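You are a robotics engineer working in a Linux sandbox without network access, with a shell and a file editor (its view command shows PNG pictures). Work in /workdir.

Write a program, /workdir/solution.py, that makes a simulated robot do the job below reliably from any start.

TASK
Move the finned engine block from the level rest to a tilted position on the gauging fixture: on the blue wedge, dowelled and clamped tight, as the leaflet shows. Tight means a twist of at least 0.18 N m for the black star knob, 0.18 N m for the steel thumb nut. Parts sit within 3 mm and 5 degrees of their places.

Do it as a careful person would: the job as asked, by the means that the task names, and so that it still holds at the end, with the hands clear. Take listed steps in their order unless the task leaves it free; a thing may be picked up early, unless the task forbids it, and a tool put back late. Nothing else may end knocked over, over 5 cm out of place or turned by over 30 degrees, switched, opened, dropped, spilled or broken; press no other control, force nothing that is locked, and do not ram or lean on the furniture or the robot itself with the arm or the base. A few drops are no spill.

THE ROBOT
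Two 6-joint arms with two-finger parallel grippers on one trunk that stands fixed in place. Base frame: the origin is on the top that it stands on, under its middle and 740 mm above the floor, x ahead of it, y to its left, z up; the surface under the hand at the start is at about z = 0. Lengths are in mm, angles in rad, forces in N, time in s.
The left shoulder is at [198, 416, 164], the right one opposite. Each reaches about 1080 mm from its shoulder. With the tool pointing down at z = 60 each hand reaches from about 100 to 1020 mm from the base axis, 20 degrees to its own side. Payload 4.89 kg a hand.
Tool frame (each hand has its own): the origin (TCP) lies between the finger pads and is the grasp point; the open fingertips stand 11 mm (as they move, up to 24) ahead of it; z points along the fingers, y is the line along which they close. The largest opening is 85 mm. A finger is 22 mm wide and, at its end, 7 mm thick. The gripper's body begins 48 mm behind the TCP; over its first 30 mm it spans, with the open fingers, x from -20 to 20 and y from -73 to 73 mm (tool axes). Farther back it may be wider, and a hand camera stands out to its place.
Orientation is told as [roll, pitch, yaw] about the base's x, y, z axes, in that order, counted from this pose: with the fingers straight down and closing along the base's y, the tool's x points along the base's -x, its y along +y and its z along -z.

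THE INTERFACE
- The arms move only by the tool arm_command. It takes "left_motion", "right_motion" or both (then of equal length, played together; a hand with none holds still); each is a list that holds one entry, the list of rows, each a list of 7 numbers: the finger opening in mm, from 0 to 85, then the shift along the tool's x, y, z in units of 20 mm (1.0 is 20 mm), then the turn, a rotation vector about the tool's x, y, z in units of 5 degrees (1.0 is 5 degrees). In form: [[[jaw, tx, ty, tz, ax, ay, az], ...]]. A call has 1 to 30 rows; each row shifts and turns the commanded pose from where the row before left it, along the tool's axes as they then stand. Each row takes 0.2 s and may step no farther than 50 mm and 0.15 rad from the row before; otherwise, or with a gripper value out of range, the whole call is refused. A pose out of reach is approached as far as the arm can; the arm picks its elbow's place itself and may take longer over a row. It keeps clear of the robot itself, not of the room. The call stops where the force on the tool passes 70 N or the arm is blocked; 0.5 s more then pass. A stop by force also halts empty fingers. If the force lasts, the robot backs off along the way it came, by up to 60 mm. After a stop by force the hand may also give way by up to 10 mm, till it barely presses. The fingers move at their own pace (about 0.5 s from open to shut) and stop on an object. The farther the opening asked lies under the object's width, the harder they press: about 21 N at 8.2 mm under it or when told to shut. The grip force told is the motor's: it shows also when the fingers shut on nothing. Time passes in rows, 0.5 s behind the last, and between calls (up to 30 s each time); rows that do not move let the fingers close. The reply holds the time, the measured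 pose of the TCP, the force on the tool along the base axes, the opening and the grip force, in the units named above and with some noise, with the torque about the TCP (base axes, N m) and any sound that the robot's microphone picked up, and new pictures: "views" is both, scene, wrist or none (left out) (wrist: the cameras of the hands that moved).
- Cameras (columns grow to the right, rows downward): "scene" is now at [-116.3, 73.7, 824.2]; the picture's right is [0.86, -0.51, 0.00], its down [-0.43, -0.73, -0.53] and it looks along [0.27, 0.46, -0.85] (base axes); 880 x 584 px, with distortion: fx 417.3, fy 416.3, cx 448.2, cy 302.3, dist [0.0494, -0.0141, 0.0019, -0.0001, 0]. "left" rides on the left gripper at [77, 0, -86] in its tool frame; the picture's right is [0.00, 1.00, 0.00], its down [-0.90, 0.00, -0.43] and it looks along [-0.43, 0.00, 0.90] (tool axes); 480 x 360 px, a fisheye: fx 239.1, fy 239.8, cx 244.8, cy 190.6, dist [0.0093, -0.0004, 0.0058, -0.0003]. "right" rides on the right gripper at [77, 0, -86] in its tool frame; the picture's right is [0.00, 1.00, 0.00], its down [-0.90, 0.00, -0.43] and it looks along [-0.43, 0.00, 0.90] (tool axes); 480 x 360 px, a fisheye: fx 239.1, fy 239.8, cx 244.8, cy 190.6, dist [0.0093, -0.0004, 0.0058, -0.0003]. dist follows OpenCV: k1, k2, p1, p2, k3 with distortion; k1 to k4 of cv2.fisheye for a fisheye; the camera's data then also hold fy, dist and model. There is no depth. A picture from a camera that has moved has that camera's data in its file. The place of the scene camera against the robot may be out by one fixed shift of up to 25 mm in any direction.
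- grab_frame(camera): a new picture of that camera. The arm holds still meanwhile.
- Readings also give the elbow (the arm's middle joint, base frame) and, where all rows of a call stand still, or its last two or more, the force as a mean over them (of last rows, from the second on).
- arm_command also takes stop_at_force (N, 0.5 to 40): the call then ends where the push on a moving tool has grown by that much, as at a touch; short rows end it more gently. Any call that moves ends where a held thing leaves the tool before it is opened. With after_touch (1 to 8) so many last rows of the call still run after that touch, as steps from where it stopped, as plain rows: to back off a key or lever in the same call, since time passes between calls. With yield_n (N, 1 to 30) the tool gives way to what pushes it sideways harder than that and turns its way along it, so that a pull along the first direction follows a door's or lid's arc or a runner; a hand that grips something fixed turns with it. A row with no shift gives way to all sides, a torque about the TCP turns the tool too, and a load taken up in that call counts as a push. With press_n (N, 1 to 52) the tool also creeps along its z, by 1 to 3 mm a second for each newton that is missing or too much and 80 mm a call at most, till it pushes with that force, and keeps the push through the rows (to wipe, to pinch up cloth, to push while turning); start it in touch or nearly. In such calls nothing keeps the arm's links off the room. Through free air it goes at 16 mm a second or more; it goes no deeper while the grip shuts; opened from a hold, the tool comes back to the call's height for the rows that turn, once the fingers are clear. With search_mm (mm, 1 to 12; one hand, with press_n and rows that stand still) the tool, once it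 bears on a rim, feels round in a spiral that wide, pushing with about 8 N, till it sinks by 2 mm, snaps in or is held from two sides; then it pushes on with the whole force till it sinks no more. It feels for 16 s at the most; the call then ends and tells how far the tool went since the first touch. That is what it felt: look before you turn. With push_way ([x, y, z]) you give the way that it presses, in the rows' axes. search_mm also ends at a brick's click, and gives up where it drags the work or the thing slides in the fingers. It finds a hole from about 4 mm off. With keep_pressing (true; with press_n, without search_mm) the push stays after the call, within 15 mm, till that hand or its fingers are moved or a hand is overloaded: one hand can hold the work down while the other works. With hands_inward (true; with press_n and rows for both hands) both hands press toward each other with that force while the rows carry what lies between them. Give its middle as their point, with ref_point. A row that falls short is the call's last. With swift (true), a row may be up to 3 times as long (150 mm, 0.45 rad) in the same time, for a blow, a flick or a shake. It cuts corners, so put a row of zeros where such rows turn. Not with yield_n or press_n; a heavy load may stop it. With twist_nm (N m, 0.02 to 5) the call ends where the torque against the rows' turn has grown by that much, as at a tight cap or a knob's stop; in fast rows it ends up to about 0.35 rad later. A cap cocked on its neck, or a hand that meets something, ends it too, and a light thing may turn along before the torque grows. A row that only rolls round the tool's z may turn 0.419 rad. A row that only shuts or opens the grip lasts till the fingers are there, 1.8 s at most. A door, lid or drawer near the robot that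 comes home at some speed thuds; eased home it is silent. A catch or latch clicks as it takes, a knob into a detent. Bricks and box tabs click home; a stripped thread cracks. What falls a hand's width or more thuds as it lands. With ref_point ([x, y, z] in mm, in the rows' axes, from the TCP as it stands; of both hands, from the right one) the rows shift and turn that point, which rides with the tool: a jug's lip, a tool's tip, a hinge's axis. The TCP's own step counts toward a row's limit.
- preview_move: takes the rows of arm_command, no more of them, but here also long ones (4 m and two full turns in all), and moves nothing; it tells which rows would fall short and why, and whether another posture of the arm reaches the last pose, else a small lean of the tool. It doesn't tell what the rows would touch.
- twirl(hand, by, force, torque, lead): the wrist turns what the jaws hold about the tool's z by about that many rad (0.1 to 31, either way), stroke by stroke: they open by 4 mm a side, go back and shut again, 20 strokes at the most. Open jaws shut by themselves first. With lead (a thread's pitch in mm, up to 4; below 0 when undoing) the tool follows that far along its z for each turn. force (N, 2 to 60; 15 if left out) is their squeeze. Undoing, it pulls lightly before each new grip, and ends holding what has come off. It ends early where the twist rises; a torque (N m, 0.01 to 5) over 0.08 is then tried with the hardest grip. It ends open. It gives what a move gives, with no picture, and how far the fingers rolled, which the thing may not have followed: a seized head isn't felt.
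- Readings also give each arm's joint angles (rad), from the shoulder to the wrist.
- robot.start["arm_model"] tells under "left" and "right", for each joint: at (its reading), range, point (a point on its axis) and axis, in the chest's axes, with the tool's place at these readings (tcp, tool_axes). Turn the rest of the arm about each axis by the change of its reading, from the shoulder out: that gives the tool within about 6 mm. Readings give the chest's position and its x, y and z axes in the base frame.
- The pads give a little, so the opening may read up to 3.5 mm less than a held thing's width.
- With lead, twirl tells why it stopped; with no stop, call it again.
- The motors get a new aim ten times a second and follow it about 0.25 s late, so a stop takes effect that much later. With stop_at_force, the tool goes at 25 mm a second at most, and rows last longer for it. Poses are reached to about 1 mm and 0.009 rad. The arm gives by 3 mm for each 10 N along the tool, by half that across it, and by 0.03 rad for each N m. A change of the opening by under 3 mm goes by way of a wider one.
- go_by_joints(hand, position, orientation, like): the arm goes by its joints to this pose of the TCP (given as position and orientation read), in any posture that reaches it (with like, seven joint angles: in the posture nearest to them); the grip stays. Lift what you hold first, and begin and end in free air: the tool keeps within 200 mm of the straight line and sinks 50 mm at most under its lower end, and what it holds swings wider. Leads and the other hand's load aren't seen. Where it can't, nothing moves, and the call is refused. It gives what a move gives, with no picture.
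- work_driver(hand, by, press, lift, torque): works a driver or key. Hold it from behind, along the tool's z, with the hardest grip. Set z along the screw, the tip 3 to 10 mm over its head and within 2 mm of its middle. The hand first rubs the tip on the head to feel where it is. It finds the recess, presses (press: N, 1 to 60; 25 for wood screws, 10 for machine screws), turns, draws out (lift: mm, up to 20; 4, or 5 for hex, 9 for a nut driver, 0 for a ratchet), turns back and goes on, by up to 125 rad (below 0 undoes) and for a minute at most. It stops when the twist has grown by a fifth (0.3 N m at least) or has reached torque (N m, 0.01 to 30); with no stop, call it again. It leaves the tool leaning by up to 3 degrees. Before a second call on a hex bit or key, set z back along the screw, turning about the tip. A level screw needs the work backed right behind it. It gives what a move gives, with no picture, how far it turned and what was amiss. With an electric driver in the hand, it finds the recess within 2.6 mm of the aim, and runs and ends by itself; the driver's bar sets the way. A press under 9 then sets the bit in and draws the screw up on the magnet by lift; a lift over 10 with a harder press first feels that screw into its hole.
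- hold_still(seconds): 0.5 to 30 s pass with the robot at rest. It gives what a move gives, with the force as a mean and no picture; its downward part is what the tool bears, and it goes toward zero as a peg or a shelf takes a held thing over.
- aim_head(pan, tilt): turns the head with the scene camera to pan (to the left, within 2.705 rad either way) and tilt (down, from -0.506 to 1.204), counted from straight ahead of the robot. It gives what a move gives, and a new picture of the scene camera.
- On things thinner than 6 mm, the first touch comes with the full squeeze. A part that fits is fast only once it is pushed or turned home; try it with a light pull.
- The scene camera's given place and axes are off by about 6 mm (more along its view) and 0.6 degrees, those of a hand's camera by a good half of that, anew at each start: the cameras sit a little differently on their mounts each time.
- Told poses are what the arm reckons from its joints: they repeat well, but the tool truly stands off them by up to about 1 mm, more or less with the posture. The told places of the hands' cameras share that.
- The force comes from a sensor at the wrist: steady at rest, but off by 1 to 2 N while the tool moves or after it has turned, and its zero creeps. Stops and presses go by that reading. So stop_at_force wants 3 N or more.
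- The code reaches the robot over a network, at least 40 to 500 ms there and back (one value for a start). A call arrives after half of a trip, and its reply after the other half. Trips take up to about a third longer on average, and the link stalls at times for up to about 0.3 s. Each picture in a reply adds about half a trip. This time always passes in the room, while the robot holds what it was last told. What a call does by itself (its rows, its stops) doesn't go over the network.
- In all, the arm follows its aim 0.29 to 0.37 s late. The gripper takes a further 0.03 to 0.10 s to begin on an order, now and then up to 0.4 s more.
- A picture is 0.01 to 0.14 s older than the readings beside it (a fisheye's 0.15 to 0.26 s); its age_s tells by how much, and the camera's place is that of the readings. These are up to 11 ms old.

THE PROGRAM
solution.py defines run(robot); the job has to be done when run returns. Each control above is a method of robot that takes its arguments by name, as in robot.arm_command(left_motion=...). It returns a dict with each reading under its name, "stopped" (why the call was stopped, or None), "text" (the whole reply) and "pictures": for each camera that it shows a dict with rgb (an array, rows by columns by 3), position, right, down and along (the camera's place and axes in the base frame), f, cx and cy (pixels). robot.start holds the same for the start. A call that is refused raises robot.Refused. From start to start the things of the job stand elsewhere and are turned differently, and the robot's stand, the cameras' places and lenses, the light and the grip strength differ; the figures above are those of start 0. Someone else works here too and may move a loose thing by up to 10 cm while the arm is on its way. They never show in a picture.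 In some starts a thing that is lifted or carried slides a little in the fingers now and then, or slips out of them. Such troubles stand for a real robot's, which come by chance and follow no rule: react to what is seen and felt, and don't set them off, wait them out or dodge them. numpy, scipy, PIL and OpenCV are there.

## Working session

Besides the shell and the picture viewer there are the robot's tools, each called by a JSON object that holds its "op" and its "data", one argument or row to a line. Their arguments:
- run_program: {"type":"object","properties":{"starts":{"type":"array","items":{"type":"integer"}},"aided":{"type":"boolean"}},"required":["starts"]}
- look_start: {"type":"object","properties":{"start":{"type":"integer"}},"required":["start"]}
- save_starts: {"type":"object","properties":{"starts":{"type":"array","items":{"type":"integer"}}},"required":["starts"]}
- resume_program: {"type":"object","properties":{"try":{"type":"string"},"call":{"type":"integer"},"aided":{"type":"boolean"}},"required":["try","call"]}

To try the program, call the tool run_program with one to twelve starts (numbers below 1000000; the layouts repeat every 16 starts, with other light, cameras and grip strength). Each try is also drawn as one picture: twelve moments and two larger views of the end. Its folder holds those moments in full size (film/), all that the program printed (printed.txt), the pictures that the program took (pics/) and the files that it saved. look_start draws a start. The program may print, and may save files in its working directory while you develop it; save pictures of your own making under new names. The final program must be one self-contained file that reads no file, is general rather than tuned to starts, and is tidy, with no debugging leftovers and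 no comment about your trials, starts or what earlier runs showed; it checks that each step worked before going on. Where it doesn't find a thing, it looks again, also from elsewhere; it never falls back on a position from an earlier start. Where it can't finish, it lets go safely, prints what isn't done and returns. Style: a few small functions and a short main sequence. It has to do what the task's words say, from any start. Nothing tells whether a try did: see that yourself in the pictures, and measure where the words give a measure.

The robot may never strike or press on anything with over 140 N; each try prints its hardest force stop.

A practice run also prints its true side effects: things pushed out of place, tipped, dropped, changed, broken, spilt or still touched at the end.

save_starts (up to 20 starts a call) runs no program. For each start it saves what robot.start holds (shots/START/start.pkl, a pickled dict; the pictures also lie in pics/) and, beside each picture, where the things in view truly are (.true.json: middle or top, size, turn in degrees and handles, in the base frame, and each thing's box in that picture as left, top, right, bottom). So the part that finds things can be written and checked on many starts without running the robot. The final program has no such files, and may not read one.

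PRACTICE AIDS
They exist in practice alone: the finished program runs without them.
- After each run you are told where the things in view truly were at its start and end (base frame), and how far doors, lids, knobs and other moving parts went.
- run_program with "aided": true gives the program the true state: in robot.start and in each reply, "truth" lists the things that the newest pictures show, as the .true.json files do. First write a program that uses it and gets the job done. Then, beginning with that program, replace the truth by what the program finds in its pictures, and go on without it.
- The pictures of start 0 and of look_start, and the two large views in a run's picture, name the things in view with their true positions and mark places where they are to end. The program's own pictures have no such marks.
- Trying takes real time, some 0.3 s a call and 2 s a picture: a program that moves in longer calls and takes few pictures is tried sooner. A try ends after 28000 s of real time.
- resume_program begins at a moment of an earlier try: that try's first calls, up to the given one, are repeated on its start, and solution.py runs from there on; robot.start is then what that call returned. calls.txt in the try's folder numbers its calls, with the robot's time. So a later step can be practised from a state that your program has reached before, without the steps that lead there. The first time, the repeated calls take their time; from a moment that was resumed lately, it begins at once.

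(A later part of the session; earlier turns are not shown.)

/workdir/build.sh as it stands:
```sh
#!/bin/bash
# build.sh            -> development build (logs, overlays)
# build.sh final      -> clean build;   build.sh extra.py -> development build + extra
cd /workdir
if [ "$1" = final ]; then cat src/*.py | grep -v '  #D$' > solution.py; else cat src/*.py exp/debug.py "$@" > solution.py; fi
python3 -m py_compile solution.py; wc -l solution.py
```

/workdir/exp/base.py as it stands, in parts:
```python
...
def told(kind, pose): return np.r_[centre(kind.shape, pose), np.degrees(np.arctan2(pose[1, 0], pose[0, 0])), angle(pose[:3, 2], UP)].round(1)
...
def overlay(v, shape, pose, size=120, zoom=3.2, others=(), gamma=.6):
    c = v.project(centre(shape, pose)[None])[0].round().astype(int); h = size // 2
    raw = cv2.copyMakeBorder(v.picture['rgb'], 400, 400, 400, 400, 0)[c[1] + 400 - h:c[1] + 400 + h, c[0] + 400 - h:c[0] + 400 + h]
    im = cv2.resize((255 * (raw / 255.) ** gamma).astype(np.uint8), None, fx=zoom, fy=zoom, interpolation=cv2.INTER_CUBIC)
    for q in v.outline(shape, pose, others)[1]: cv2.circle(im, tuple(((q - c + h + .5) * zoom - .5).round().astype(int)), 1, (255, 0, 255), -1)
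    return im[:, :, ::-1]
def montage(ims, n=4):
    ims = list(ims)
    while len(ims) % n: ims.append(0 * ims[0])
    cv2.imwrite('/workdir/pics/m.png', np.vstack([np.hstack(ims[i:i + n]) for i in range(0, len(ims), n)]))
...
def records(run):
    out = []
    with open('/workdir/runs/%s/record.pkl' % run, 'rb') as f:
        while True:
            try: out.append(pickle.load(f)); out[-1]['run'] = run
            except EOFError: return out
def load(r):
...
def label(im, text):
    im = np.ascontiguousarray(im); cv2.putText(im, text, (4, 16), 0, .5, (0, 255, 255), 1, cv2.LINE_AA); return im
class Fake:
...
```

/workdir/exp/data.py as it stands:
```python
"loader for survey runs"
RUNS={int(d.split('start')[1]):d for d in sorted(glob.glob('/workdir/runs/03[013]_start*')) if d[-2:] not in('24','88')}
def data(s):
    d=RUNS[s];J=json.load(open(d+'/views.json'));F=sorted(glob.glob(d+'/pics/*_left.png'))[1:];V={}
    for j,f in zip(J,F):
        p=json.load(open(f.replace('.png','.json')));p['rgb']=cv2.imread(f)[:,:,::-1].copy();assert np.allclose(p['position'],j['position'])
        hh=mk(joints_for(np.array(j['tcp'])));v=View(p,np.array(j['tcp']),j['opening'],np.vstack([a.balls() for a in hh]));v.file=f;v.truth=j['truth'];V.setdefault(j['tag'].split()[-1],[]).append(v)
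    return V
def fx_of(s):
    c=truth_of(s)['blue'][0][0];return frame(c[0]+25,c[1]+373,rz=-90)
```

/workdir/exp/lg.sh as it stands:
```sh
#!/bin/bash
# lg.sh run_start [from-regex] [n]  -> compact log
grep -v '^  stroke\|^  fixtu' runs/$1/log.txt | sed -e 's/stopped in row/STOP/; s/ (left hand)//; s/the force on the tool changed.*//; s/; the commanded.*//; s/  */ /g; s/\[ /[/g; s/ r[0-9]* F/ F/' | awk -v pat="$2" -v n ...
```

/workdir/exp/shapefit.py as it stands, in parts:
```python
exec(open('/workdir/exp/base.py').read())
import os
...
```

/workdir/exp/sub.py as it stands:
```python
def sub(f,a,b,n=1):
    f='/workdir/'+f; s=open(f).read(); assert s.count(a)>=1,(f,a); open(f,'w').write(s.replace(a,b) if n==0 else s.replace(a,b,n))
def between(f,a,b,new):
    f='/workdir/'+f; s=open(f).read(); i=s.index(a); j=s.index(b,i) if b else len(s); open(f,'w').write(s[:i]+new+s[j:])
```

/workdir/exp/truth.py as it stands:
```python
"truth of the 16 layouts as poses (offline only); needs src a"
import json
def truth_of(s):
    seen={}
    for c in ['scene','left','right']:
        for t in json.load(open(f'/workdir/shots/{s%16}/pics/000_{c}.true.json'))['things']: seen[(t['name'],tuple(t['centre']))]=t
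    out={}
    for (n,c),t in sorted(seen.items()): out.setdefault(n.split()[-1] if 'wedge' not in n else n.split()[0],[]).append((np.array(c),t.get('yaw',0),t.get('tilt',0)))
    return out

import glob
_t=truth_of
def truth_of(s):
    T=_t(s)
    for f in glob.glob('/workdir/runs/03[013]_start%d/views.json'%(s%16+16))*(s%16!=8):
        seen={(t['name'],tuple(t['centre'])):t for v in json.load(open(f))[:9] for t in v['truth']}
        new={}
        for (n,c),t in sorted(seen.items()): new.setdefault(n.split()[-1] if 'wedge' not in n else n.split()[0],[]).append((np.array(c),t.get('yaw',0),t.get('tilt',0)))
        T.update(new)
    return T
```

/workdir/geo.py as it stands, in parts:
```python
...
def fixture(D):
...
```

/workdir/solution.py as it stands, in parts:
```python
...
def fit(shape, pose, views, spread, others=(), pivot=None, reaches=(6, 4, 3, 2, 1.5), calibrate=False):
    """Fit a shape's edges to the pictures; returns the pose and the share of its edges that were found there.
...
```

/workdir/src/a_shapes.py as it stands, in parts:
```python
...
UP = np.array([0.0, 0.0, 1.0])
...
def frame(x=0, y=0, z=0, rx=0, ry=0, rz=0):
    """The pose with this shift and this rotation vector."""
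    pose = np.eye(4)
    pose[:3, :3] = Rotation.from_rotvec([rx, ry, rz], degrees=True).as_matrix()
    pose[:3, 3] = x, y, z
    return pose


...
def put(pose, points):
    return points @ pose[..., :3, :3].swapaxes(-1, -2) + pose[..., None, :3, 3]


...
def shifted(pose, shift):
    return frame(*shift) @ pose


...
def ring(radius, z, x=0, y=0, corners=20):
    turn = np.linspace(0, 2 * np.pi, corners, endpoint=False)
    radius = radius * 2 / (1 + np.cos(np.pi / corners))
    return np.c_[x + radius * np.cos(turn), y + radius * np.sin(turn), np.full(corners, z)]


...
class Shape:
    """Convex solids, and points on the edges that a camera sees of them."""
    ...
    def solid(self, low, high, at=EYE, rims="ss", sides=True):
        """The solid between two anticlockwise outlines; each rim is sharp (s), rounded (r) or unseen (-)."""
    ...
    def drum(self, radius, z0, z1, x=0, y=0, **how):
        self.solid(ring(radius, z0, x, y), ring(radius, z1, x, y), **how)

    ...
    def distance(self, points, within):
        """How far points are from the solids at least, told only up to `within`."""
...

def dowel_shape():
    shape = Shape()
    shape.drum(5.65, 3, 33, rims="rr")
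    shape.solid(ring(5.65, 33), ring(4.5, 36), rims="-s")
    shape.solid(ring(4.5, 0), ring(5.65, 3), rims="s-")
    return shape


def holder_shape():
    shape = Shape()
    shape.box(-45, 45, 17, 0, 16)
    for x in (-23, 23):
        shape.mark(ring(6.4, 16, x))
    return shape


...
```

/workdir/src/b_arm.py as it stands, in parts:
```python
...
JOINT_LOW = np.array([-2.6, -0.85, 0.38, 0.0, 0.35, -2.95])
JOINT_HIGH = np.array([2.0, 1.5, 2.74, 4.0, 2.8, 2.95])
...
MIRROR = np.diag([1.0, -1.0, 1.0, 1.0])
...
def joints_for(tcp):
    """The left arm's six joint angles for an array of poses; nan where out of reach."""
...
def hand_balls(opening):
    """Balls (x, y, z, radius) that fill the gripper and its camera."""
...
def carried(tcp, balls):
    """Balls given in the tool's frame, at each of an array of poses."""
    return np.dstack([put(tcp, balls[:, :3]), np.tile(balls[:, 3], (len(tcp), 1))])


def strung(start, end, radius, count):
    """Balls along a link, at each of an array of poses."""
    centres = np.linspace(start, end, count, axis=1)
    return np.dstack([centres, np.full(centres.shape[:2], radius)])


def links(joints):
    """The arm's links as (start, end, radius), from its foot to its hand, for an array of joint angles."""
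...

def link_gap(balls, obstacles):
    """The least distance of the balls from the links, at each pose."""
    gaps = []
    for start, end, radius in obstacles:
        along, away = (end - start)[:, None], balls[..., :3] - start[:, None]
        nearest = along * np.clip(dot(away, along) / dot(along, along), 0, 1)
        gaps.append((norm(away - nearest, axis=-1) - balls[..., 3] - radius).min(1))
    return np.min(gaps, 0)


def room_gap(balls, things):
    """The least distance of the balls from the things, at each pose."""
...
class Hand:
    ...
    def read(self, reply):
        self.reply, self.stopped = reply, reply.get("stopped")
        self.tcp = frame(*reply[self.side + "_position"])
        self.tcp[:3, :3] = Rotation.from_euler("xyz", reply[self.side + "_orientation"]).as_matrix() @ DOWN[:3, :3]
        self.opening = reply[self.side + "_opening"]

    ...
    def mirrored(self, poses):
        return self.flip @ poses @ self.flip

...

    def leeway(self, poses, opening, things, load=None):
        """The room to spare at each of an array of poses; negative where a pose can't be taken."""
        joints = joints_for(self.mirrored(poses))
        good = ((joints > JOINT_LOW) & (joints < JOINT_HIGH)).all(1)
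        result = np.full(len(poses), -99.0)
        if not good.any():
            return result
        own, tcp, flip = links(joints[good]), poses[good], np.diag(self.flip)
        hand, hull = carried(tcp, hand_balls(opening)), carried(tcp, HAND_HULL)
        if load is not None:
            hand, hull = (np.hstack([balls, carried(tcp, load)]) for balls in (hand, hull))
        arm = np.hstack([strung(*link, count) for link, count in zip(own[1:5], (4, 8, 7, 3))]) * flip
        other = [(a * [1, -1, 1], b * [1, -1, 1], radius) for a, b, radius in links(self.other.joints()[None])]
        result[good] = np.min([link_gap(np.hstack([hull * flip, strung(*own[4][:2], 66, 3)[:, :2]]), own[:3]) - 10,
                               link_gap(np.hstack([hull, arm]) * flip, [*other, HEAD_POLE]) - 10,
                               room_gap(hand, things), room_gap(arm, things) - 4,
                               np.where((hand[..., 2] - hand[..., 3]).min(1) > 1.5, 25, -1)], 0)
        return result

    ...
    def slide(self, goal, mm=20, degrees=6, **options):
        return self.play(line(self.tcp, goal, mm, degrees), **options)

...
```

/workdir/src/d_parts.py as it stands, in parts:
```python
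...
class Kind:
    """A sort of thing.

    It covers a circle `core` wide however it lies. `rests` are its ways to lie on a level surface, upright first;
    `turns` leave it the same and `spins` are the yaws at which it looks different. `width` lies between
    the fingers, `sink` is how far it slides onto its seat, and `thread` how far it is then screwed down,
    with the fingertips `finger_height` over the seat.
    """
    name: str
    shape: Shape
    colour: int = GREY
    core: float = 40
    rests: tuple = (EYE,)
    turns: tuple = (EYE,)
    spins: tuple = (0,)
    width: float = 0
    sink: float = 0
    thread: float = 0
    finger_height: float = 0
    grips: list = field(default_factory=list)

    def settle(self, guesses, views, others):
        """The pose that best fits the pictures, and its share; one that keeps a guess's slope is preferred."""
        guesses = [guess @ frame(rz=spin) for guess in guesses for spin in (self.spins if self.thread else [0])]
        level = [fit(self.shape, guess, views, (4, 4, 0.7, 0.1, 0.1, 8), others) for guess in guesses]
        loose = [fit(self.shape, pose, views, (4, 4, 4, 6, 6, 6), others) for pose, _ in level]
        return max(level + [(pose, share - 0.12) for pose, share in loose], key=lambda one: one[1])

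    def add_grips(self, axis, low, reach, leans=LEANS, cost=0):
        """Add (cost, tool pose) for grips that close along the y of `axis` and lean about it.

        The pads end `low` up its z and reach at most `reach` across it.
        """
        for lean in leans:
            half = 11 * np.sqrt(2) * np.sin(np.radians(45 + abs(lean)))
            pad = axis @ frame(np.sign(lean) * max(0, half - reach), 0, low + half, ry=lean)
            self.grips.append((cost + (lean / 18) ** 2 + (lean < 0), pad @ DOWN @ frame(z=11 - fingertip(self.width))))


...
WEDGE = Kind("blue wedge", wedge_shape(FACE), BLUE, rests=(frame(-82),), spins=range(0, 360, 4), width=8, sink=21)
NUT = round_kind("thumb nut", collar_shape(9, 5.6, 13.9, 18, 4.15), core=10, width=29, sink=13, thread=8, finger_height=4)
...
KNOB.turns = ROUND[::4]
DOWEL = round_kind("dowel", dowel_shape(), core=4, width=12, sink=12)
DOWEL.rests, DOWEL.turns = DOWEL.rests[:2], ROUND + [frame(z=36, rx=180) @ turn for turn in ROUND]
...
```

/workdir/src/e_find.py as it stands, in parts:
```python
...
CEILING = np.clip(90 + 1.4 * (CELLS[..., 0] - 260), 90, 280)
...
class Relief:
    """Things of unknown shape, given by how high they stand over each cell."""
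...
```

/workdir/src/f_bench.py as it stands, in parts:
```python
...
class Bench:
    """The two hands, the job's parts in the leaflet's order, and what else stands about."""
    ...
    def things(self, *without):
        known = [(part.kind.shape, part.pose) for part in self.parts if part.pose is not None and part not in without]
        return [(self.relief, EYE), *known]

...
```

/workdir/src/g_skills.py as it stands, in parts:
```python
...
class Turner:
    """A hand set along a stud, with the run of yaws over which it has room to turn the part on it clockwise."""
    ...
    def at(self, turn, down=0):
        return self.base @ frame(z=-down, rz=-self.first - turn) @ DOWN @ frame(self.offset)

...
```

```bash
cd /workdir && python3 - <<'E'
import numpy as np
exec(open('exp/truth.py').read())
for s in range(16):
    t=truth_of(s)
    print(s,' '.join('%s%s'%(k[:3],''.join('(%d,%d)'%tuple(c[:2]) for c,*_ in v)) for k,v in sorted(t.items())))
E
```

```text
0 blo(187,635) blu(260,187) boa(320,-115) bus(255,-193)(255,-141)(255,-89)(255,-37) cap(320,-193)(320,-141) dis(176,858) dow(359,919)(388,710) hol(330,840) kno(411,653) lea(588,437) nut(429,890) pin(385,-167)(385,-63) red(365,194) was(320,-89)(320,-37)
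1 blo(231,825) blu(260,187) boa(320,-115) bus(255,-193)(255,-141)(255,-89)(255,-37) cap(320,-193)(320,-141) dis(421,641) dow(451,708)(496,904) hol(330,840) kno(156,908) lea(597,573) nut(256,890) pin(385,-167)(385,-63) red(365,194) was(320,-89)(320,-37)
2 blo(384,658) blu(260,187) boa(320,-115) bus(255,-193)(255,-141)(255,-89)(255,-37) cap(320,-193)(320,-141) dis(205,791) dow(163,714)(195,674) hol(330,840) kno(504,749) lea(546,481) nut(193,894) pin(385,-167)(385,-63) red(365,194) was(320,-89)(320,-37)
3 blo(280,692) blu(260,187) boa(320,-115) bus(255,-193)(255,-141)(255,-89)(255,-37) cap(320,-193)(320,-141) dis(403,949) dow(189,632)(222,800) hol(330,840) kno(84,720) lea(550,426) nut(187,870) pin(385,-167)(385,-63) red(365,194) was(320,-89)(320,-37)
4 blo(262,455) blu(260,187) boa(320,-115) bus(255,-193)(255,-141)(255,-89)(255,-37) cap(320,-193)(320,-141) dis(158,776) dow(96,815)(167,551) hol(330,840) kno(170,624) lea(530,404) nut(499,737) pin(385,-167)(385,-63) red(365,194) was(320,-89)(320,-37)
5 blo(243,480) blu(260,187) boa(320,-115) bus(255,-193)(255,-141)(255,-89)(255,-37) cap(320,-193)(320,-141) dis(99,656) dow(399,1041)(445,631) hol(330,840) kno(519,921) lea(581,514) nut(242,867) pin(385,-167)(385,-63) red(365,194) was(320,-89)(320,-37)
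6 blo(441,760) blu(210,187) boa(270,-115) bus(205,-193)(205,-141)(205,-89)(205,-37) cap(270,-193)(270,-141) dis(75,765) dow(226,963)(389,600) hol(341,752) kno(301,848) lea(565,513) nut(504,825) pin(335,-167)(335,-63) red(315,194) was(270,-89)(270,-37)
7 blo(319,512) blu(260,187) boa(320,-115) bus(255,-37) cap(320,-141) dis(403,929) dow(248,983)(358,772) hol(330,840) kno(53,703) nut(169,654) pin(385,-167)(385,-63) red(365,194) was(320,-89)(320,-37)
8 blo(260,488) blu(260,187) bus(255,-89)(255,-37) dis(403,910) dow(73,735)(356,622) hol(330,840) kno(137,773) lea(501,604) nut(374,982) pin(385,-167)(385,-63) red(365,194) was(320,-89)(320,-37)
9 blo(321,515) blu(260,187) boa(320,-115) bus(255,-89)(255,-37) dis(204,891) dow(173,700)(389,626) hol(330,840) kno(432,758) nut(482,966) pin(385,-167)(385,-63) red(365,194) was(320,-89)(320,-37)
10 blo(272,934) blu(260,187) boa(320,-115) bus(255,-193)(255,-141)(255,-89)(255,-37) cap(320,-193)(320,-141) dis(430,608) dow(123,593)(379,550) hol(330,840) kno(186,787) lea(583,485) nut(102,656) pin(385,-167)(385,-63) red(365,194) was(320,-89)(320,-37)
11 blo(383,481) blu(260,187) boa(320,-115) bus(255,-193)(255,-141)(255,-89)(255,-37) cap(320,-193)(320,-141) dis(134,625) dow(248,897)(397,680) hol(330,840) kno(314,949) lea(540,503) nut(395,609) pin(385,-167)(385,-63) red(365,194) was(320,-89)(320,-37)
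12 blo(419,679) blu(260,187) boa(320,-115) bus(255,-193)(255,-141)(255,-89)(255,-37) cap(320,-193)(320,-141) dis(402,916) dow(143,648)(336,928) hol(330,840) kno(436,809) lea(606,529) nut(121,596) pin(385,-167)(385,-63) red(365,194) was(320,-89)(320,-37)
13 blo(334,475) blu(260,187) boa(320,-115) bus(255,-37) cap(320,-141) dis(402,629) dow(226,891)(329,945) hol(330,840) kno(426,805) nut(228,784) pin(385,-167)(385,-63) red(365,194) was(320,-89)(320,-37)
14 blo(243,525) blu(260,187) boa(320,-115) bus(255,-37) cap(320,-141) dis(380,953) dow(221,936)(248,856) hol(330,840) kno(405,632) nut(129,693) pin(385,-167)(385,-63) red(365,194) was(320,-89)(320,-37)
15 blo(281,473) blu(260,-213) boa(320,-515) box(190,1005) bus(255,-489)(255,-437) cap(320,-541) dis(97,244) dow(286,558)(397,193) ear(282,1225)(98,1225) hol(330,440) kno(470,487) lea(614,139) nut(427,264) pin(385,-463) red(365,-206) top(190,1170) wal(190,1131)(190,1210) was(320,-489)(320,-437) win(374,1231)
```

```bash
cd /workdir
for s in 0 1 3 18; do echo == $s; grep -A9 'tighten thumb' runs/036_start$s/log.txt | sed -e 's/stopped in row/STOP/; s/ (left hand)//; s/  */ /g; s/\[ /[/g; s/ r[0-9]* F/ F/' | grep -v travel | cut -c1-150 | head -9; done; grep -h '  found' runs/036_*/log.txt | awk '{n=$2; for(i=3;i<=5;i++) if($i ~ /^0\.[0-9]+$/){s[n]=s[n]" "$i; break}} END{for(k in s) print k, s[k]}' | sed 's/ 0\./ /g'
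```

```text
== 0
tighten thumb nut right 6 105 150 120
 centre 1.48 c87 t208 F[-2.6 0. 0.6] jaw 28.8 
 centre -1.44 c91 t216 F[0.4 1.7 -0.5] jaw 28.8 
 stroke 0.12 [-9.19 4.89 0.56 0.22 0.02 122.58] c95 t222 F[0.5 0.5 0.8] jaw 28.8 STOP 8 (right hand): the torque grew by the amount asked; the command
 proof 0.01 [0.04 0.02 0.04 0.04 0.04 0.02 0.06 0.05 0.06 0.05 0.05 0.07] c111 t243 F[0.8 4.2 -0.2] jaw 28.8 
 stroke 0.11 [-10.01 4.9 0.16 -0.22 0.09 127.97] c115 t251 F[0.5 0.8 1. ] jaw 29.7 STOP 8 (right hand): the torque grew by the amount asked; the comma
 proof -0.02 [0.04 0.01 0. 0.04 0.04 0.04 0.04 0.05 0.05 0.02 0.03 0.03] c131 t272 F[-0.5 -1.4 -0.5] jaw 29.7 
 stroke 0.11 [-9.18 5.3 0.26 0.04 0.12 121.72] c135 t279 F[0.9 1.8 0.3] jaw 29.7 STOP 8 (right hand): the torque grew by the amount asked; the command
 proof -0.02 [0.02 0.03 0.03 0.03 0.01 0.02 0.05 0.03 0.04 0.02 0.04 0.04] c151 t300 F[-0.6 -1.2 0.2] jaw 29.7 
== 1
tighten thumb nut right 6 105 150 30
 centre 1.05 c89 t232 F[-4. 4. -0.7] jaw 28.8 
 centre 0.46 c93 t239 F[-0.4 -3.4 1. ] jaw 28.8 
 stroke -0.02 [-0.09 0.26 0.2 -0.11 -0.17 0.03] c97 t249 F[-0.3 -0.5 0.5] jaw 40.0 
 stroke 0.01 [0.63 1. 0.3 0.29 -0.29 0.03] c98 t255 F[0.7 0.4 -0.3] jaw 40.0 
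 stroke 0.02 [0.45 0.32 -0.1 0. -0.06 -0.03] c99 t261 F[-0.5 -0.1 0.6] jaw 39.6 
 stroke -0.00 [0.59 0.49 -0.1 0.23 -0.17 0.03] c100 t266 F[0.2 -0.1 -0.1] jaw 40.0 
 stroke -0.03 [0.19 0.91 -0.5 0.12 -0.17 0.03] c101 t271 F[0.8 -0.1 0.2] jaw 39.6 
 stroke 0.06 [-10.91 4.7 -0.59 0.27 -0.06 134.96] c102 t274 F[-1.7 1. 0.2] jaw 28.8 STOP 8 (right hand): the torque grew by the amount asked; the comm
== 3
tighten thumb nut right 6 105 150 120
 centre 0.44 c87 t201 F[-2.6 2.3 -0.1] jaw 28.8 
 centre -0.16 c91 t207 F[-1.4 0.7 -2.2] jaw 28.8 
 stroke 0.00 [0.15 0.95 0.16 -0.12 0.03 -0.19] c95 t215 F[0.1 0.2 0. ] jaw 40.0 
 stroke 0.03 [0.09 0.34 -0.34 -0.24 0.2 -0.19] c96 t221 F[0. -0.3 -0.1] jaw 40.0 
 stroke -0.01 [-0.09 0.81 -0.04 -0.01 0.2 -0.3 ] c97 t225 F[0. -0.7 -0.2] jaw 40.0 
 stroke 0.01 [0.5 1.47 -0.44 -0.35 0.26 -0.3 ] c98 t231 F[0. 1. -0.1] jaw 40.0 
 stroke 0.00 [0.35 1.31 -0.64 -0.18 0.03 -0.42] c99 t236 F[0. 0.4 0.1] jaw 40.0 
 stroke -0.01 [0.31 1.53 -0.84 -0.18 0.2 -0.19] c100 t242 F[-0.2 -0.1 0. ] jaw 40.0 
== 18
tighten thumb nut right 6 105 150 120
 centre 0.67 c95 t216 F[-1.2 1.1 1.1] jaw 29.1 
 centre -0.56 c99 t222 F[0.4 0.5 0.3] jaw 29.1 
 stroke 0.00 [-0.34 0.82 0.11 0.11 0.07 -0.13] c103 t230 F[0. 0.2 0.1] jaw 40.4 
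 stroke 0.00 [-0.22 0.48 0.2 -0. 0.18 -0.24] c104 t234 F[-0.2 0.1 -0.1] jaw 40.4 
 stroke 0.01 [-0.13 0.46 0. -0. 0.35 -0.36] c105 t239 F[-0.3 -0.2 -0.4] jaw 40.4 
 stroke 0.02 [-0.07 1.06 0.01 -0.12 0.24 -0.36] c106 t244 F[0.3 -0.3 0.1] jaw 40.4 
 stroke 0.00 [-0.58 0.68 0.3 -0.18 0.24 -0.47] c107 t248 F[-0.4 0.5 -0.2] jaw 40.4 
 stroke -0.01 [0.27 1.18 -0.59 -0.12 0.24 -0.36] c108 t252 F[0.2 0. 0.3] jaw 40.4 
star  81 80 76 85 80 49 52 47 51 49 47 50 50 50 50 52 46 51 81 84 80 82 85 83 80 86 85 82 86 82 81 84 83 83 88 86 90 85 90 90 86 87 89 85 85 86 83 88 90 87 89 89 87
dowel  79 78 84 75 82 50 79 80 86 79 80 84 84 83 80 83 80 81 81 72 83 82 80 83 82 93 53 84 92 54 85 89 45 83 88 56 82 90 53 84 52 37 83 92 50 83 92 53 85 93 35 84 88 53 84 91 51 83 94 54 85 58 89 81 92 69 85 54 91 84 84 86 84 91 81 71 75 81 85 82 78 84 81 79 84 80 77 83 84 82 89 92 94 87 89 93 87 91 88 86 91
red  80 81 83 83 83 84 82 83 84 84 82 84 80 81 84 83 81 83 89 86 88 86 86 87 86 86 87 86 86 87 85 87 86 87 87 71 84 83 76 83 86 82 84 83 84 81 85 82 82 93 92 91 93
thumb  69 84 65 61 79 67 65 76 66 65 73 67 65 77 68 64 78 83 81 81 79
clamp  76 77 83 88 81 88 84 90 88 85 89 87 84 89 88 82 85 89 84 88 90 91 71 94 91 89 92
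engine  62 64 59 68 68 81 76 43 79 79 48 81 76 76 81 79 48 81 79 48 79 83 63 85 84 83 90
blue  79 80 84 83 85 75 88
```

```bash
cd /workdir && ls exp && cat exp/plan_test2.py 2>/dev/null | head -70
```

```text
base.py
bound.pkl
common.py
data.py
debug.py
e1.py
e2.py
e3.py
e4.py
e5.py
e6.py
lg.sh
m1.pkl
m1.py
m2.py
m3.py
m4.py
m5.py
m6.py
meas1.py
meas2.py
meas3.py
mounts.pkl
offhand.py
p1.py
plan_test.py
plan_test2.py
s1.py
selfcol.py
shapefit.py
src_old
sub.py
t5.py
truth.py
__name__='x'
exec(open('/workdir/exp/plan_test.py').read())
def hands(r):
    B=Bench.__new__(Bench);h,b=Hand(r,'left'),Hand(r,'right');h.other,b.other=b,h;return h,b
def mk(j): return hands(fake(j))
def told(kind, pose): return np.r_[centre(kind.shape, pose), np.degrees(np.arctan2(pose[1, 0], pose[0, 0])), angle(pose[:3, 2], UP)].round(1)
exec(open('/workdir/exp/data.py').read())
src=open('/workdir/exp/plan_test.py').read();body=src[src.index('    B=scene(s)'):]
body=body.replace('B=scene(s);','''D=data(s);B=Bench(fake());OUT.clear();t0=time.time();B.look=lambda *a:D['fixture'];B.find_fixture(D['survey'])
    LK=[Bench.look,[]];B.travel=lambda h,g:LK[1].append(numbers(g@DOWN).round().tolist());B.view=lambda:0;B.left.set_jaw=0;Bench.look(B,put(B.fixture.pose,np.array([[60,0,16]]))[0],130,(-135,-45,45,135))
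    B.take_stock(D['survey']);print(s,'stock %.0fs'%(time.time()-t0),' '.join(' '.join(o.split()[-9:-7]) if 0 else o.split('[')[0].replace('  found','')[-12:] for o in OUT),[(l[2],int(norm(l[3:5]))) for l in LK[1]])
    for p,k in zip(B.job[1:],('nut','dowel','dowel','block','disc','knob')):
        if k in D and k!='dowel':
            pose,sh=p.kind.settle(p.guesses+[p.pose],D[k],B.things(p));print('   ',k,'%.2f'%sh,told(p.kind,p.pose),told(p.kind,pose),truth_of(s)[k][0]) if k=='block' or pose[2,2]<.99 or sh<.5 else 0;p.pose=pose
    ''')
exec('for s in list(RUNS)[int(sys.argv[1])::2]:\n'+body)
```

```bash
cd /workdir && cat > /tmp/w.py <<'E'
exec(open('exp/base.py').read())
B=Bench(Fake()); B.fixture.pose=frame(285,560,0,rz=-90); B.job[0].pose=B.seat(B.job[0]); B.relief=Relief(0*CEILING)
seat=B.seat(B.job[1]); T=Turner(B.right,NUT,seat,B.things()); print(T.offset,T.first,T.span,T.entry)
for turn in range(-15,170,10):
    p=T.at(turn)[None]; out=[]
    for op in (29,40):
        b=hand_balls(op); c=carried(p,b)[0]; d=WEDGE.shape.distance(put(inv(B.job[0].pose),c[:,:3]),90)-c[:,3]; i=d.argmin(); out.append('%.1f %s'%(d[i],b[i].round()))
    print(turn,*out, joints_for(MIRROR@p[0]@MIRROR).round(2))
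E
python3 /tmp/w.py; grep '  stroke' runs/036_start0/log.txt | awk '{print $2, $0}' | sed -e 's/stopped in row/STOP/; s/  */ /g; s/\[ /[/g' | awk '{printf "%s/%s ", $3,$9}'; echo; grep -h 'centre\|inspect thumb' runs/036_start{0,1,3,18}/log.txt | cut -c1-150
```

```text
6 105 150 30
-15 0.0 [ -9. -56. -65.   9.] -1.7 [ -9. -58. -65.   9.] [ 1.14  1.01  0.8   1.81  1.57 -2.  ]
-5 1.6 [ -9. -56. -65.   9.] 0.3 [ -9. -58. -65.   9.] [ 1.14  1.01  0.81  1.82  1.57 -1.83]
5 3.7 [ -8. -18.  21.   4.] 4.9 [ -8. -24.  19.   4.] [ 1.14  1.01  0.81  1.82  1.57 -1.65]
15 3.7 [-8. 18. 21.  4.] 4.9 [ -8. -24.  19.   4.] [ 1.14  1.    0.82  1.82  1.57 -1.48]
25 3.7 [-8. 18. 21.  4.] 4.9 [ -8. -24.  19.   4.] [ 1.14  1.    0.83  1.83  1.57 -1.31]
35 3.7 [-8. 18. 21.  4.] 4.9 [-8. 24. 19.  4.] [ 1.14  1.    0.83  1.83  1.57 -1.13]
45 3.7 [-8. 18. 21.  4.] 4.9 [-8. 24. 19.  4.] [ 1.14  1.    0.84  1.83  1.57 -0.96]
55 3.3 [ -48.  -11. -102.    6.] 3.3 [ -48.  -11. -102.    6.] [ 1.14  0.99  0.84  1.83  1.57 -0.78]
65 3.3 [ -48.  -11. -102.    6.] 3.3 [ -48.  -11. -102.    6.] [ 1.14  0.99  0.84  1.84  1.57 -0.6 ]
75 3.7 [-8. 18. 21.  4.] 4.5 [ -48.    0. -102.    6.] [ 1.14  0.99  0.85  1.84  1.57 -0.43]
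85 3.3 [ -48.   11. -102.    6.] 3.3 [ -48.   11. -102.    6.] [ 1.14  0.99  0.85  1.84  1.57 -0.25]
95 3.3 [ -48.   11. -102.    6.] 3.3 [ -48.   11. -102.    6.] [ 1.14  0.99  0.85  1.84  1.57 -0.08]
105 3.7 [-8. 18. 21.  4.] 4.9 [-8. 24. 19.  4.] [1.15 0.99 0.85 1.84 1.57 0.1 ]
115 3.7 [-8. 18. 21.  4.] 4.9 [-8. 24. 19.  4.] [1.15 0.99 0.84 1.84 1.57 0.27]
125 3.7 [-8. 18. 21.  4.] 4.9 [-8. 24. 19.  4.] [1.15 0.99 0.84 1.83 1.57 0.45]
135 3.7 [-8. 18. 21.  4.] 4.9 [-8. 24. 19.  4.] [1.15 1.   0.84 1.83 1.57 0.63]
145 3.7 [-8. 18. 21.  4.] 4.9 [-8. 24. 19.  4.] [1.15 1.   0.83 1.83 1.57 0.8 ]
155 1.6 [ -9.  56. -65.   9.] 0.3 [ -9.  58. -65.   9.] [1.15 1.   0.83 1.83 1.57 0.98]
165 0.0 [ -9.  56. -65.   9.] -1.7 [ -9.  58. -65.   9.] [1.15 1.   0.82 1.82 1.57 1.15]
0.12/122.58] 0.11/127.97] 0.11/121.72] 0.09/120.64] 0.11/119.32] 0.09/128.89] 0.14/138.17] 0.13/129.8 0.10/114.56] 0.11/117.48] 0.11/111.93] 0.12/131.98] 0.09/128.49] -0.02/96.4 
inspect thumb nut 0.73 [429.2 888.3   8.5   0.3   0. ] seat [-489.89  143.87  -24.37    0.04    0.01   90.2 ] c58 t151 r239 F[0.7 0.3 0.9] jaw 84.8  
inspect thumb nut 0.61 [ 285.9  399.    40.2 -134.8    0. ] seat [ -0.8   -0.26   6.96   0.    -0.   -44.92] c79 t186 r277 F[1.5 0.2 2.1] jaw 84.8  
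  centre 1.48 c87 t208 r295 F[-2.6  0.   0.6] jaw 28.8  
  centre -1.44 c91 t216 r303 F[ 0.4  1.7 -0.5] jaw 28.8  
inspect thumb nut 0.68 [286.2 399.2  32.6 -91.3   0. ] seat [-0.99 -0.03 -0.69 -0.    0.   -1.38] c379 t634 r827 F[3.1 0.  1.7] jaw 84.8  
inspect thumb nut 0.76 [257.4 890.5   8.9  -1.6   0. ] seat [-490.35  -28.7   -24.42    0.03   -0.05   88.4 ] c59 t161 r231 F[ 0.9 -1.3  0.8] jaw 85.1
inspect thumb nut 0.71 [286.9 400.9  39.1 -44.    0.1] seat [-0.69  0.38  5.84 -0.04 -0.05 45.93] c81 t208 r283 F[0.4 0.3 0.8] jaw 85.1  
  centre 1.05 c89 t232 r303 F[-4.   4.  -0.7] jaw 28.8  
  centre 0.46 c93 t239 r310 F[-0.4 -3.4  1. ] jaw 28.8  
inspect thumb nut 0.72 [286.8 400.8  32.7 -92.4   0.1] seat [-0.65  0.31 -0.53  0.    0.   -2.43] c147 t384 r477 F[ 0.4 -0.3  0.8] jaw 85.1  
inspect thumb nut 0.69 [188.  869.6   9.    0.8   0. ] seat [-469.97  -97.89  -24.37    0.06   -0.     90.85] c58 t144 r220 F[-0.1 -3.2  1.6] jaw 85.2
inspect thumb nut 0.65 [ 285.9  400.2   39.9 -133.     0.3] seat [ -0.6   -0.05   6.2   -0.34   0.04 -43.01] c79 t180 r257 F[-0.1 -6.3  2.3] jaw 85.2 
  centre 0.44 c87 t201 r272 F[-2.6  2.3 -0.1] jaw 28.8  
  centre -0.16 c91 t207 r276 F[-1.4  0.7 -2.2] jaw 28.8  
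inspect thumb nut 0.68 [285.9 399.9  32.9 -90.2   0.1] seat [-0.24  0.03 -0.78  0.   -0.   -0.22] c151 t344 r456 F[-0.3 -6.1  2. ] jaw 85.2  
inspect thumb nut 0.74 [193.5 893.2   9.2  -0.2   0. ] seat [-494.04  -91.68  -24.1     0.08    0.11   89.78] c65 t160 r237 F[-0.1 -0.3  0. ] jaw 85.2
inspect thumb nut 0.64 [ 285.7  399.8   40.7 -133.4    0.1] seat [ -0.54  -0.     6.35  -0.14   0.16 -43.48] c87 t196 r277 F[-0.3  1.2  2.9] jaw 85.2 
  centre 0.67 c95 t216 r296 F[-1.2  1.1  1.1] jaw 29.1  
  centre -0.56 c99 t222 r301 F[0.4 0.5 0.3] jaw 29.1  
inspect thumb nut 0.66 [285.6 399.7  33.6 -90.1   0.1] seat [-0.43 -0.04 -0.68  0.    0.   -0.15] c139 t330 r430 F[-0.3  1.4  2.5] jaw 85.2  
  centre 0.38 c337 t700 r914 F[ 0.2  0.3 -2.2] jaw 38.8  
  centre 0.58 c341 t707 r920 F[ 1.   0.4 -0.5] jaw 38.8  
```

```bash
cd /workdir && ls runs/036_start0 | grep -v '^v[0-9]' ; sed -n '84,96p' runs/036_start0/calls.txt | cut -c1-260
```

```text
calls.txt
film
film.png
log.txt
pics
printed.txt
record.pkl
solution.py
84 204.3 s arm_command
85 206.2 s arm_command
86 207.2 s arm_command
87 208.5 s arm_command
88 209.8 s arm_command
89 213.3 s arm_command
90 214.3 s arm_command
91 215.6 s arm_command
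92 216.9 s arm_command
93 218.2 s arm_command
94 219.2 s arm_command
95 222.1 s arm_command
96 223.4 s arm_command
```

```bash
cd /workdir && cat > exp/e7.py <<'E'
def run(robot):
    B = Bench(robot); h = B.right; h.jaw = 40
    h.slide(shifted(h.tcp, 130 * UP)); base = h.tcp
    def say(t): print(t, np.array(h.reply['right_moment']).round(3), np.array(h.reply['right_ft_force']).round(1))
    say('start')
    for a in (-60, -120, -60, 0, -120, 0):
        h.slide(base @ frame(rz=a), degrees=20); say(a)
    for k in range(2):
        h.read(robot.hold_still(seconds=3)); say('still')
    h.slide(base @ frame(rz=-120), degrees=20); say(-120)
    for k in range(2):
        h.read(robot.hold_still(seconds=3)); say('still')
E
./build.sh exp/e7.py
```

```text
1491 solution.py
```

{"op": "resume_program", "data": {
  "try": "036_start0",
  "call": 84
}}

```text
start 0: the program ran to its end; ended at 235 s after 12 calls; force stops 0; side effects: none; picture: runs/037_start0/film.png
truly, at the start (base frame, mm): blue tilt wedge middle [260.0, 187.0, 50.0], turned -90.0 degrees; steel dowel middle [388.0, 710.0, 18.0], turned -152.0 degrees; steel dowel middle [359.0, 919.0, 18.0], turned -111.0 degrees; finned engine block middle [187.0, 635.0, 49.0], turned 42.0 degrees; brass clamp disc middle [176.0, 858.0, 8.0], turned 133.0 degrees; steel thumb nut middle [429.0, 890.0, 9.0], turned 172.0 degrees; black star knob middle [411.0, 653.0, 13.0], turned -5.0 degrees; dowel holder middle [330.0, 840.0, 8.0], turned -90.0 degrees; hinge pin middle [385.0, -63.0, 47.0], turned -90.0 degrees; nylon washer middle [320.0, -37.0, 21.0], turned -90.0 degrees; nylon washer middle [320.0, -89.0, 21.0], turned -90.0 degrees; flanged bush middle [255.0, -37.0, 18.0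], turned -90.0 degrees; hinge pin middle [385.0, -167.0, 47.0], turned -90.0 degrees; red locking cap middle [320.0, -141.0, 18.0], turned 0.0 degrees; peg board middle [320.0, -115.0, 13.0], turned -90.0 degrees; flanged bush middle [255.0, -89.0, 18.0], turned -90.0 degrees
truly, at the end (base frame, mm): blue tilt wedge middle [284.0, 462.0, 66.0], turned -90.0 degrees; steel dowel middle [388.0, 710.0, 18.0], turned -152.0 degrees; steel dowel middle [359.0, 919.0, 18.0], turned -111.0 degrees; finned engine block middle [187.0, 635.0, 49.0], turned 42.0 degrees; brass clamp disc middle [176.0, 858.0, 8.0], turned 133.0 degrees; steel thumb nut middle [285.0, 400.0, 41.0], turned 60.0 degrees; black star knob middle [411.0, 653.0, 13.0], turned -5.0 degrees; red tilt wedge middle [365.0, 194.0, 58.0], turned -90.0 degrees; leaflet middle [588.0, 437.0, 133.0], turned -84.0 degrees
start [ 0.03  0.02 -0.01] [ 0.1 -0.1  0.4]
-60 [ 0.19 -0.02 -0.09] [-0.1 -1.1 -0.2]
-120 [ 0.3  -0.13 -0.12] [-0.7 -1.8 -0.8]
-60 [ 0.16 -0.1  -0.09] [-0.6 -1.  -0.3]
0 [0.04 0.   0.03] [-0.1 -0.2  0.4]
-120 [ 0.31 -0.09 -0.12] [-0.5 -1.9  0.1]
0 [0.03 0.08 0.  ] [ 0.5 -0.2 -0.1]
still [ 0.02 -0.01  0.  ] [-0.1 -0.1 -0.1]
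still [0.08 0.09 0.  ] [ 0.6 -0.6  0.2]
-120 [ 0.27 -0.1  -0.12] [-0.4 -1.8 -0.6]
still [ 0.15 -0.1  -0.13] [-0.5 -0.9 -0.7]
still [ 0.2  -0.16 -0.13] [-0.9 -1.3 -0.9]
```

```bash
cd /workdir
for s in 3 18; do grep '  stroke\|  proof' runs/036_start$s/log.txt | sed -e 's/stopped in row/STOP/; s/  */ /g; s/\[ /[/g; s/ c[0-9]* t.*jaw/ /' | cut -c1-110 | awk 'NR>6 && (NR%2==0 || /proof|STOP/)'; done
```

```text
 stroke -0.00 [0.75 1.62 -0.94 -0.24 0.08 -0.19]  40.0 
 stroke 0.02 [0.68 2.15 -1.03 -0.12 0.31 -0.36]  40.0 
 stroke 0.01 [0.78 2.13 -0.94 -0.24 0.26 -0.19]  40.0 
 stroke 0.06 [-12.12 3.82 -0.53 0.16 -0.24 149.01]  28.8 STOP 9 (right hand): the torque grew by the amount as
 proof 0.01 [0.02 0.04 0.02 0.02 0.03 0.02 0.04 0.05 0.03 0.04 0.05 0.03]  28.8 
 stroke -0.22 [-2.01 3.7 0.47 -0.01 -0.14 40.72]  28.8 STOP 5 (right hand): the torque grew by the amount aske
 proof -0.02 [0.13 0.08 0.11 0.2 0.3 0.28 0.37]  28.8 
 stroke -0.01 [0.11 1.33 -0.59 0.11 0.12 -0.41]  40.4 
 stroke 0.01 [0.43 1.76 -0.99 0.23 0.35 -0.47]  40.4 
 stroke 0.02 [0.27 2.32 -0.79 0.22 0.07 -0.13]  40.4 
 stroke -0.01 [0.36 2.3 -0.89 0.11 0.35 -0.36]  40.4 
 stroke -0.30 [-4.24 7.15 -1.39 0.31 0.07 72.87]  29.1 STOP 7 (right hand): the torque grew by the amount aske
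 proof -0.00 [0.19 0.15 0.1 0.05 0.24 0.39]  29.1 
 stroke 0.01 [-0.31 -0.55 -0.52 0.04 0.12 -0.01]  48.0 
 stroke -0.01 [-0.38 -0.37 -0.52 0.15 0.01 0.01]  48.4 
 stroke 0.01 [-0.4 -0.38 -0.3 0.2 0.19 -0.4 ]  48.0 
 stroke -0.00 [-0.33 -0.24 -0.87 0.3 -0.09 0.13]  48.4 
 stroke 0.01 [-0.27 -0.33 -1.09 0.23 -0.31 -0.23]  48.8 
 stroke 0.00 [-0.45 -0.61 -1.53 0.02 0.12 -0.06]  48.0 
 stroke -0.06 [0.24 -0.25 -1.17 -0.1 -0.24 133.01]  38.8 STOP 9 (left hand): the torque grew by the amount ask
 proof 0.01 [0.14 0.02 -0.01 0.05 0.39]  38.0 
```

```bash
cd /workdir && cp -r src exp/src_ctx6 && python3 - <<'E'
exec(open('exp/sub.py').read())
f='src/b_arm.py'
sub(f,'''def link_gap(''','''SWINGS = np.linspace(JOINT_HIGH[0], JOINT_LOW[0], 116)
HOUSING = strung(*links(np.outer(SWINGS, np.eye(6)[0]))[1], 9)


def link_gap(''')
sub(f,'''    def leeway(''','''    def housing_gap(self, poses, things):
        """The room that the shoulder's housing has while the arm swings round to each of an array of poses."""
        gaps = np.minimum.accumulate(room_gap(HOUSING * np.diag(self.flip), things))
        return np.interp(-joints_for(self.mirrored(poses))[:, 0], -SWINGS, gaps)

    def leeway(''')
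sub(f,"zip(own[1:5], (4, 8, 7, 3))","zip(own[2:5], (8, 7, 3))")
sub(f,"room_gap(arm, things) - 4,\n","room_gap(arm, things) - 4, 5 * self.housing_gap(tcp, things) - 10,\n")

f='src/a_shapes.py'
between(f,'def dowel_shape','def holder_shape','''def dowel_shape(radius, tip):
    shape = Shape()
    shape.drum(radius, 3, 33, rims="rr")
    shape.solid(ring(radius, 33), ring(tip, 36), rims="-s")
    shape.solid(ring(tip, 0), ring(radius, 3), rims="s-")
    return shape


''')
f='src/d_parts.py'
sub(f,'dowel_shape(), core=4,','dowel_shape(5.65, 4.5), lying=dowel_shape(4.2, 4), core=4,')
sub(f,"    shape: Shape\n    colour","    shape: Shape\n    colour")
sub(f,"    finger_height: float = 0\n","    finger_height: float = 0\n    lying: Shape = None\n")
between(f,'    def settle(','    def add_grips','''    def looks(self, pose):
        """The shape that pictures show: a polished thing that is `lying` mirrors the bench in its sides."""
        return self.lying if self.lying and abs(pose[2, 2]) < 0.5 else self.shape

    def doubt(self):
        """By how much a wrong pose may happen to fit a picture better than the right one."""
        return 0.06 if self.core > 20 else 0.18

    def settle(self, guesses, views, others, also=()):
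        """The pose that best fits the pictures, and its share; one that keeps a guess's slope is preferred."""
        guesses = [guess @ frame(rz=spin) for guess in guesses for spin in (self.spins if self.thread else [0])]
        level = [fit(self.looks(guess), guess, views, (4, 4, 0.7, 0.1, 0.1, 8), others) for guess in guesses]
        loose = [fit(self.looks(pose), pose, views, (4, 4, 4, 6, 6, 6), others) for pose in [*next(zip(*level)), *also]]
        return max(level + [(pose, share - self.doubt()) for pose, share in loose], key=lambda one: one[1])

''')
E
cat > /tmp/d.py <<'E'
exec(open('exp/base.py').read())
ims=[]
for run in ('036_start10','036_start3','036_start1','036_start4','036_start0'):
  for i,r in enumerate(records(run)):
    if r['kind']=='dowel' and r['tag'] in('inspect','take','hold') and any(abs(g[2,2])<.6 for g in [r['pose']]+r.get('guesses',[])[:0]):
        V,k,th=load(r); out=[]
        g=[g for g in r.get('guesses',[]) if abs(g[2,2])<.6] or [r['pose']]
        for rad,tip in ((5.65,4.5),(4.8,4.2),(4.2,4),(3.7,3.6)):
            sh=dowel_shape(rad,tip); p,s=fit(sh,g[0],V,(4,4,.7,.1,.1,8),th); out.append('%.2f %s'%(s,told(k,p)[:4]))
            if rad==4.2 and len(ims)<8: ims.append(label(overlay(V[0],sh,p,80,3.4,th),run[4:]+r['tag']))
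        print(run,i,r['tag'],*out)
montage(ims)
E
python3 /tmp/d.py | head -20
```

```text
036_start0 21 inspect 0.35 [405.1 695.8   6.  -66.5] 0.42 [403.4 696.1   6.  -54.3] 0.47 [403.1 695.5   5.9 -47.5] 0.49 [403.  695.3   5.9 -49.5]
036_start0 22 take 0.40 [402.  695.9   5.8 130.7] 0.38 [402.8 697.9   5.8 132.2] 0.38 [402.5 697.7   5.8 132.3] 0.47 [404.  695.9   5.9 136. ]
```

```bash
cd /workdir && exp/lg.sh 036_start10 "" 400 | grep -n 'dowel\|TROUB' | head -30 | cut -c1-150; exp/lg.sh 036_start0 "FITTED thumb" 400 | grep -n 'dowel\|TROUB\|hold' | head -24| cut -c1-150
```

```text
19: found dowel holder 0.82 1 [330.2 838.9 7.5 90.1 0. ]
22: found dowel 0.93 2 [123. 590.9 17.8 -0.2 0. ]
23: found dowel 0.53 1 [379.9 548.3 2.3 -2.3 88.9]
33:TROUBLE the left hand was stopped on its way: STOP 1: the held thing left the tool
47: found dowel holder 0.84 1 [330.3 838.3 7.5 90. 0. ]
50: found dowel 0.92 2 [123. 591.2 17.5 0.5 0. ]
51: found dowel 0.54 1 [380.1 547.9 5.7 3.6 90. ]
70:TROUBLE the hand finds no place to look from c89 t260 F[0.7 -1.6 -0.2] jaw 85.3 
83: found dowel holder 0.85 1 [330. 839.1 7.4 90.1 0. ]
86: found dowel 0.89 2 [123.1 591.1 17.9 0.2 0. ]
87: found dowel 0.45 1 [263.2 890.8 5.9 -177. 90. ]
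88:TROUBLE the hand finds no place to look from c108 t301 F[0.8 2. 0.2] jaw 85.3 
101: found dowel holder 0.83 1 [330.3 838.7 7.7 90.3 0. ]
104: found dowel 0.88 2 [123.3 590.9 17.8 0.3 0. ]
105: found dowel 0.56 1 [379.3 548.8 5.6 -174.9 90. ]
106:TROUBLE the hand finds no place to look from c126 t362 F[0.6 1.7 0. ] jaw 85.3 
119: found dowel holder 0.82 1 [330.3 838.4 7.5 90.2 0. ]
122: found dowel 0.90 2 [123.1 591.3 17.6 0.2 0. ]
123: found dowel 0.53 1 [379.8 548.8 5.7 167.4 90. ]
124:TROUBLE the hand finds no place to look from c144 t423 F[0.1 1.2 -0.7] jaw 85.3 
137: found dowel holder 0.84 1 [330. 839.1 8. 90.1 0. ]
140: found dowel 0.52 2 [273.8 892.1 22. 0.2 6.1]
141: found dowel 0.37 1 [280. 974.8 5.8 17.8 90. ]
142:TROUBLE the hand finds no place to look from c162 t484 F[0.5 2. 0.1] jaw 85.3 
155: found dowel holder 0.83 1 [330.2 838.9 7.6 90.2 0. ]
158: found dowel 0.92 2 [123.1 591.1 17.8 -0.3 0. ]
159: found dowel 0.50 1 [379. 548.6 5.5 -157.6 90. ]
160:TROUBLE the hand finds no place to look from c180 t545 F[-0.3 1.5 0.1] jaw 85.3 
173: found dowel holder 0.83 1 [330.1 838.5 7.3 89.9 0. ]
176: found dowel 0.92 2 [123.1 591.3 17.7 0. 0. ]
4:inspect dowel 0.86 [388.8 709. 17.9 -0.1 0. ] seat [-147.77 103.15 -119.9 -15.61 -15.71 88.78] c383 t644 F[3.1 0. 1.4] jaw 84.8 
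5:grip dowel seat 22.8 take 11.7 cost 0.3 15
7:take dowel 0.78 [-0.6 0.35 -0. 0. -0. 0. ] c386 t648 F[2.7 -0.4 1.5] jaw 28.3 
9:TROUBLE the dowel did not come along: STOP 7: the held thing left the tool
22: found dowel holder 0.75 1 [331.3 837.7 7. 90.1 0. ]
24: found dowel 0.82 2 [360.4 916.7 18. 0.2 0. ]
25: found dowel 0.50 2 [404.5 692.4 5.8 -68. 90. ]
28:inspect dowel 0.83 [360.1 917.5 18.2 -0.7 0. ] seat [-343.87 74.85 -190.87 -15.51 -15.77 88.2 ] c416 t729 F[-0.3 0. 0.1] jaw 84.8 
29:grip dowel seat 22.8 take 11.7 cost 0.3 15
31:take dowel 0.83 [-0.52 0.18 -0. -0. -0. -0.01] c419 t733 F[0.5 -0.7 0. ] jaw 28.3 
33: hold [0.81 0.54 0.43 0.35 0.12 0.31 0.01 0.13] [0.08 -0.07 0.02 0.01 0.01 -0.02] c424 t741 F[-0.2 0.7 -0.6] jaw 12.0 
35: hold [0.6 0.57 0.24 0.22 0.11 0.25 0.26 0.35] [-0.02 -0.04 -0.02 0.02 0. 0.27] c426 t746 F[-0.3 0.1 -1.1] jaw 12.0 
42:inspect dowel 0.61 [285.7 521.9 79.8 57. 23.2] seat [-0.42 0.51 1.02 4.98 -2.06 149.17] c437 t768 F[-0.1 0.1 -0.2] jaw 85.1 
43:FITTED dowel c437 t768 F[-0.1 0.1 -0.2] jaw 85.1 
46:inspect dowel 0.36 [405.5 695.8 5.9 -42.4 90. ] seat [-226.5 106.05 -113.7 -42.89 65.42 30.08] c441 t777 F[-0.7 0.2 -1. ] jaw 85.1 
47:grip dowel seat 11.6 take 3.6 cost 7.7 8
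49:take dowel 0.30 [-0.02 0.12 1.12 -0.02 -0. -0. ] c444 t783 F[-2.4 -0.4 -1.3] jaw 27.7 
50:TROUBLE the dowel has been moved c444 t783 F[-2.4 -0.4 -1.3] jaw 27.7 
63: found dowel holder 0.79 1 [331.2 838.7 7.3 89.9 0. ]
```

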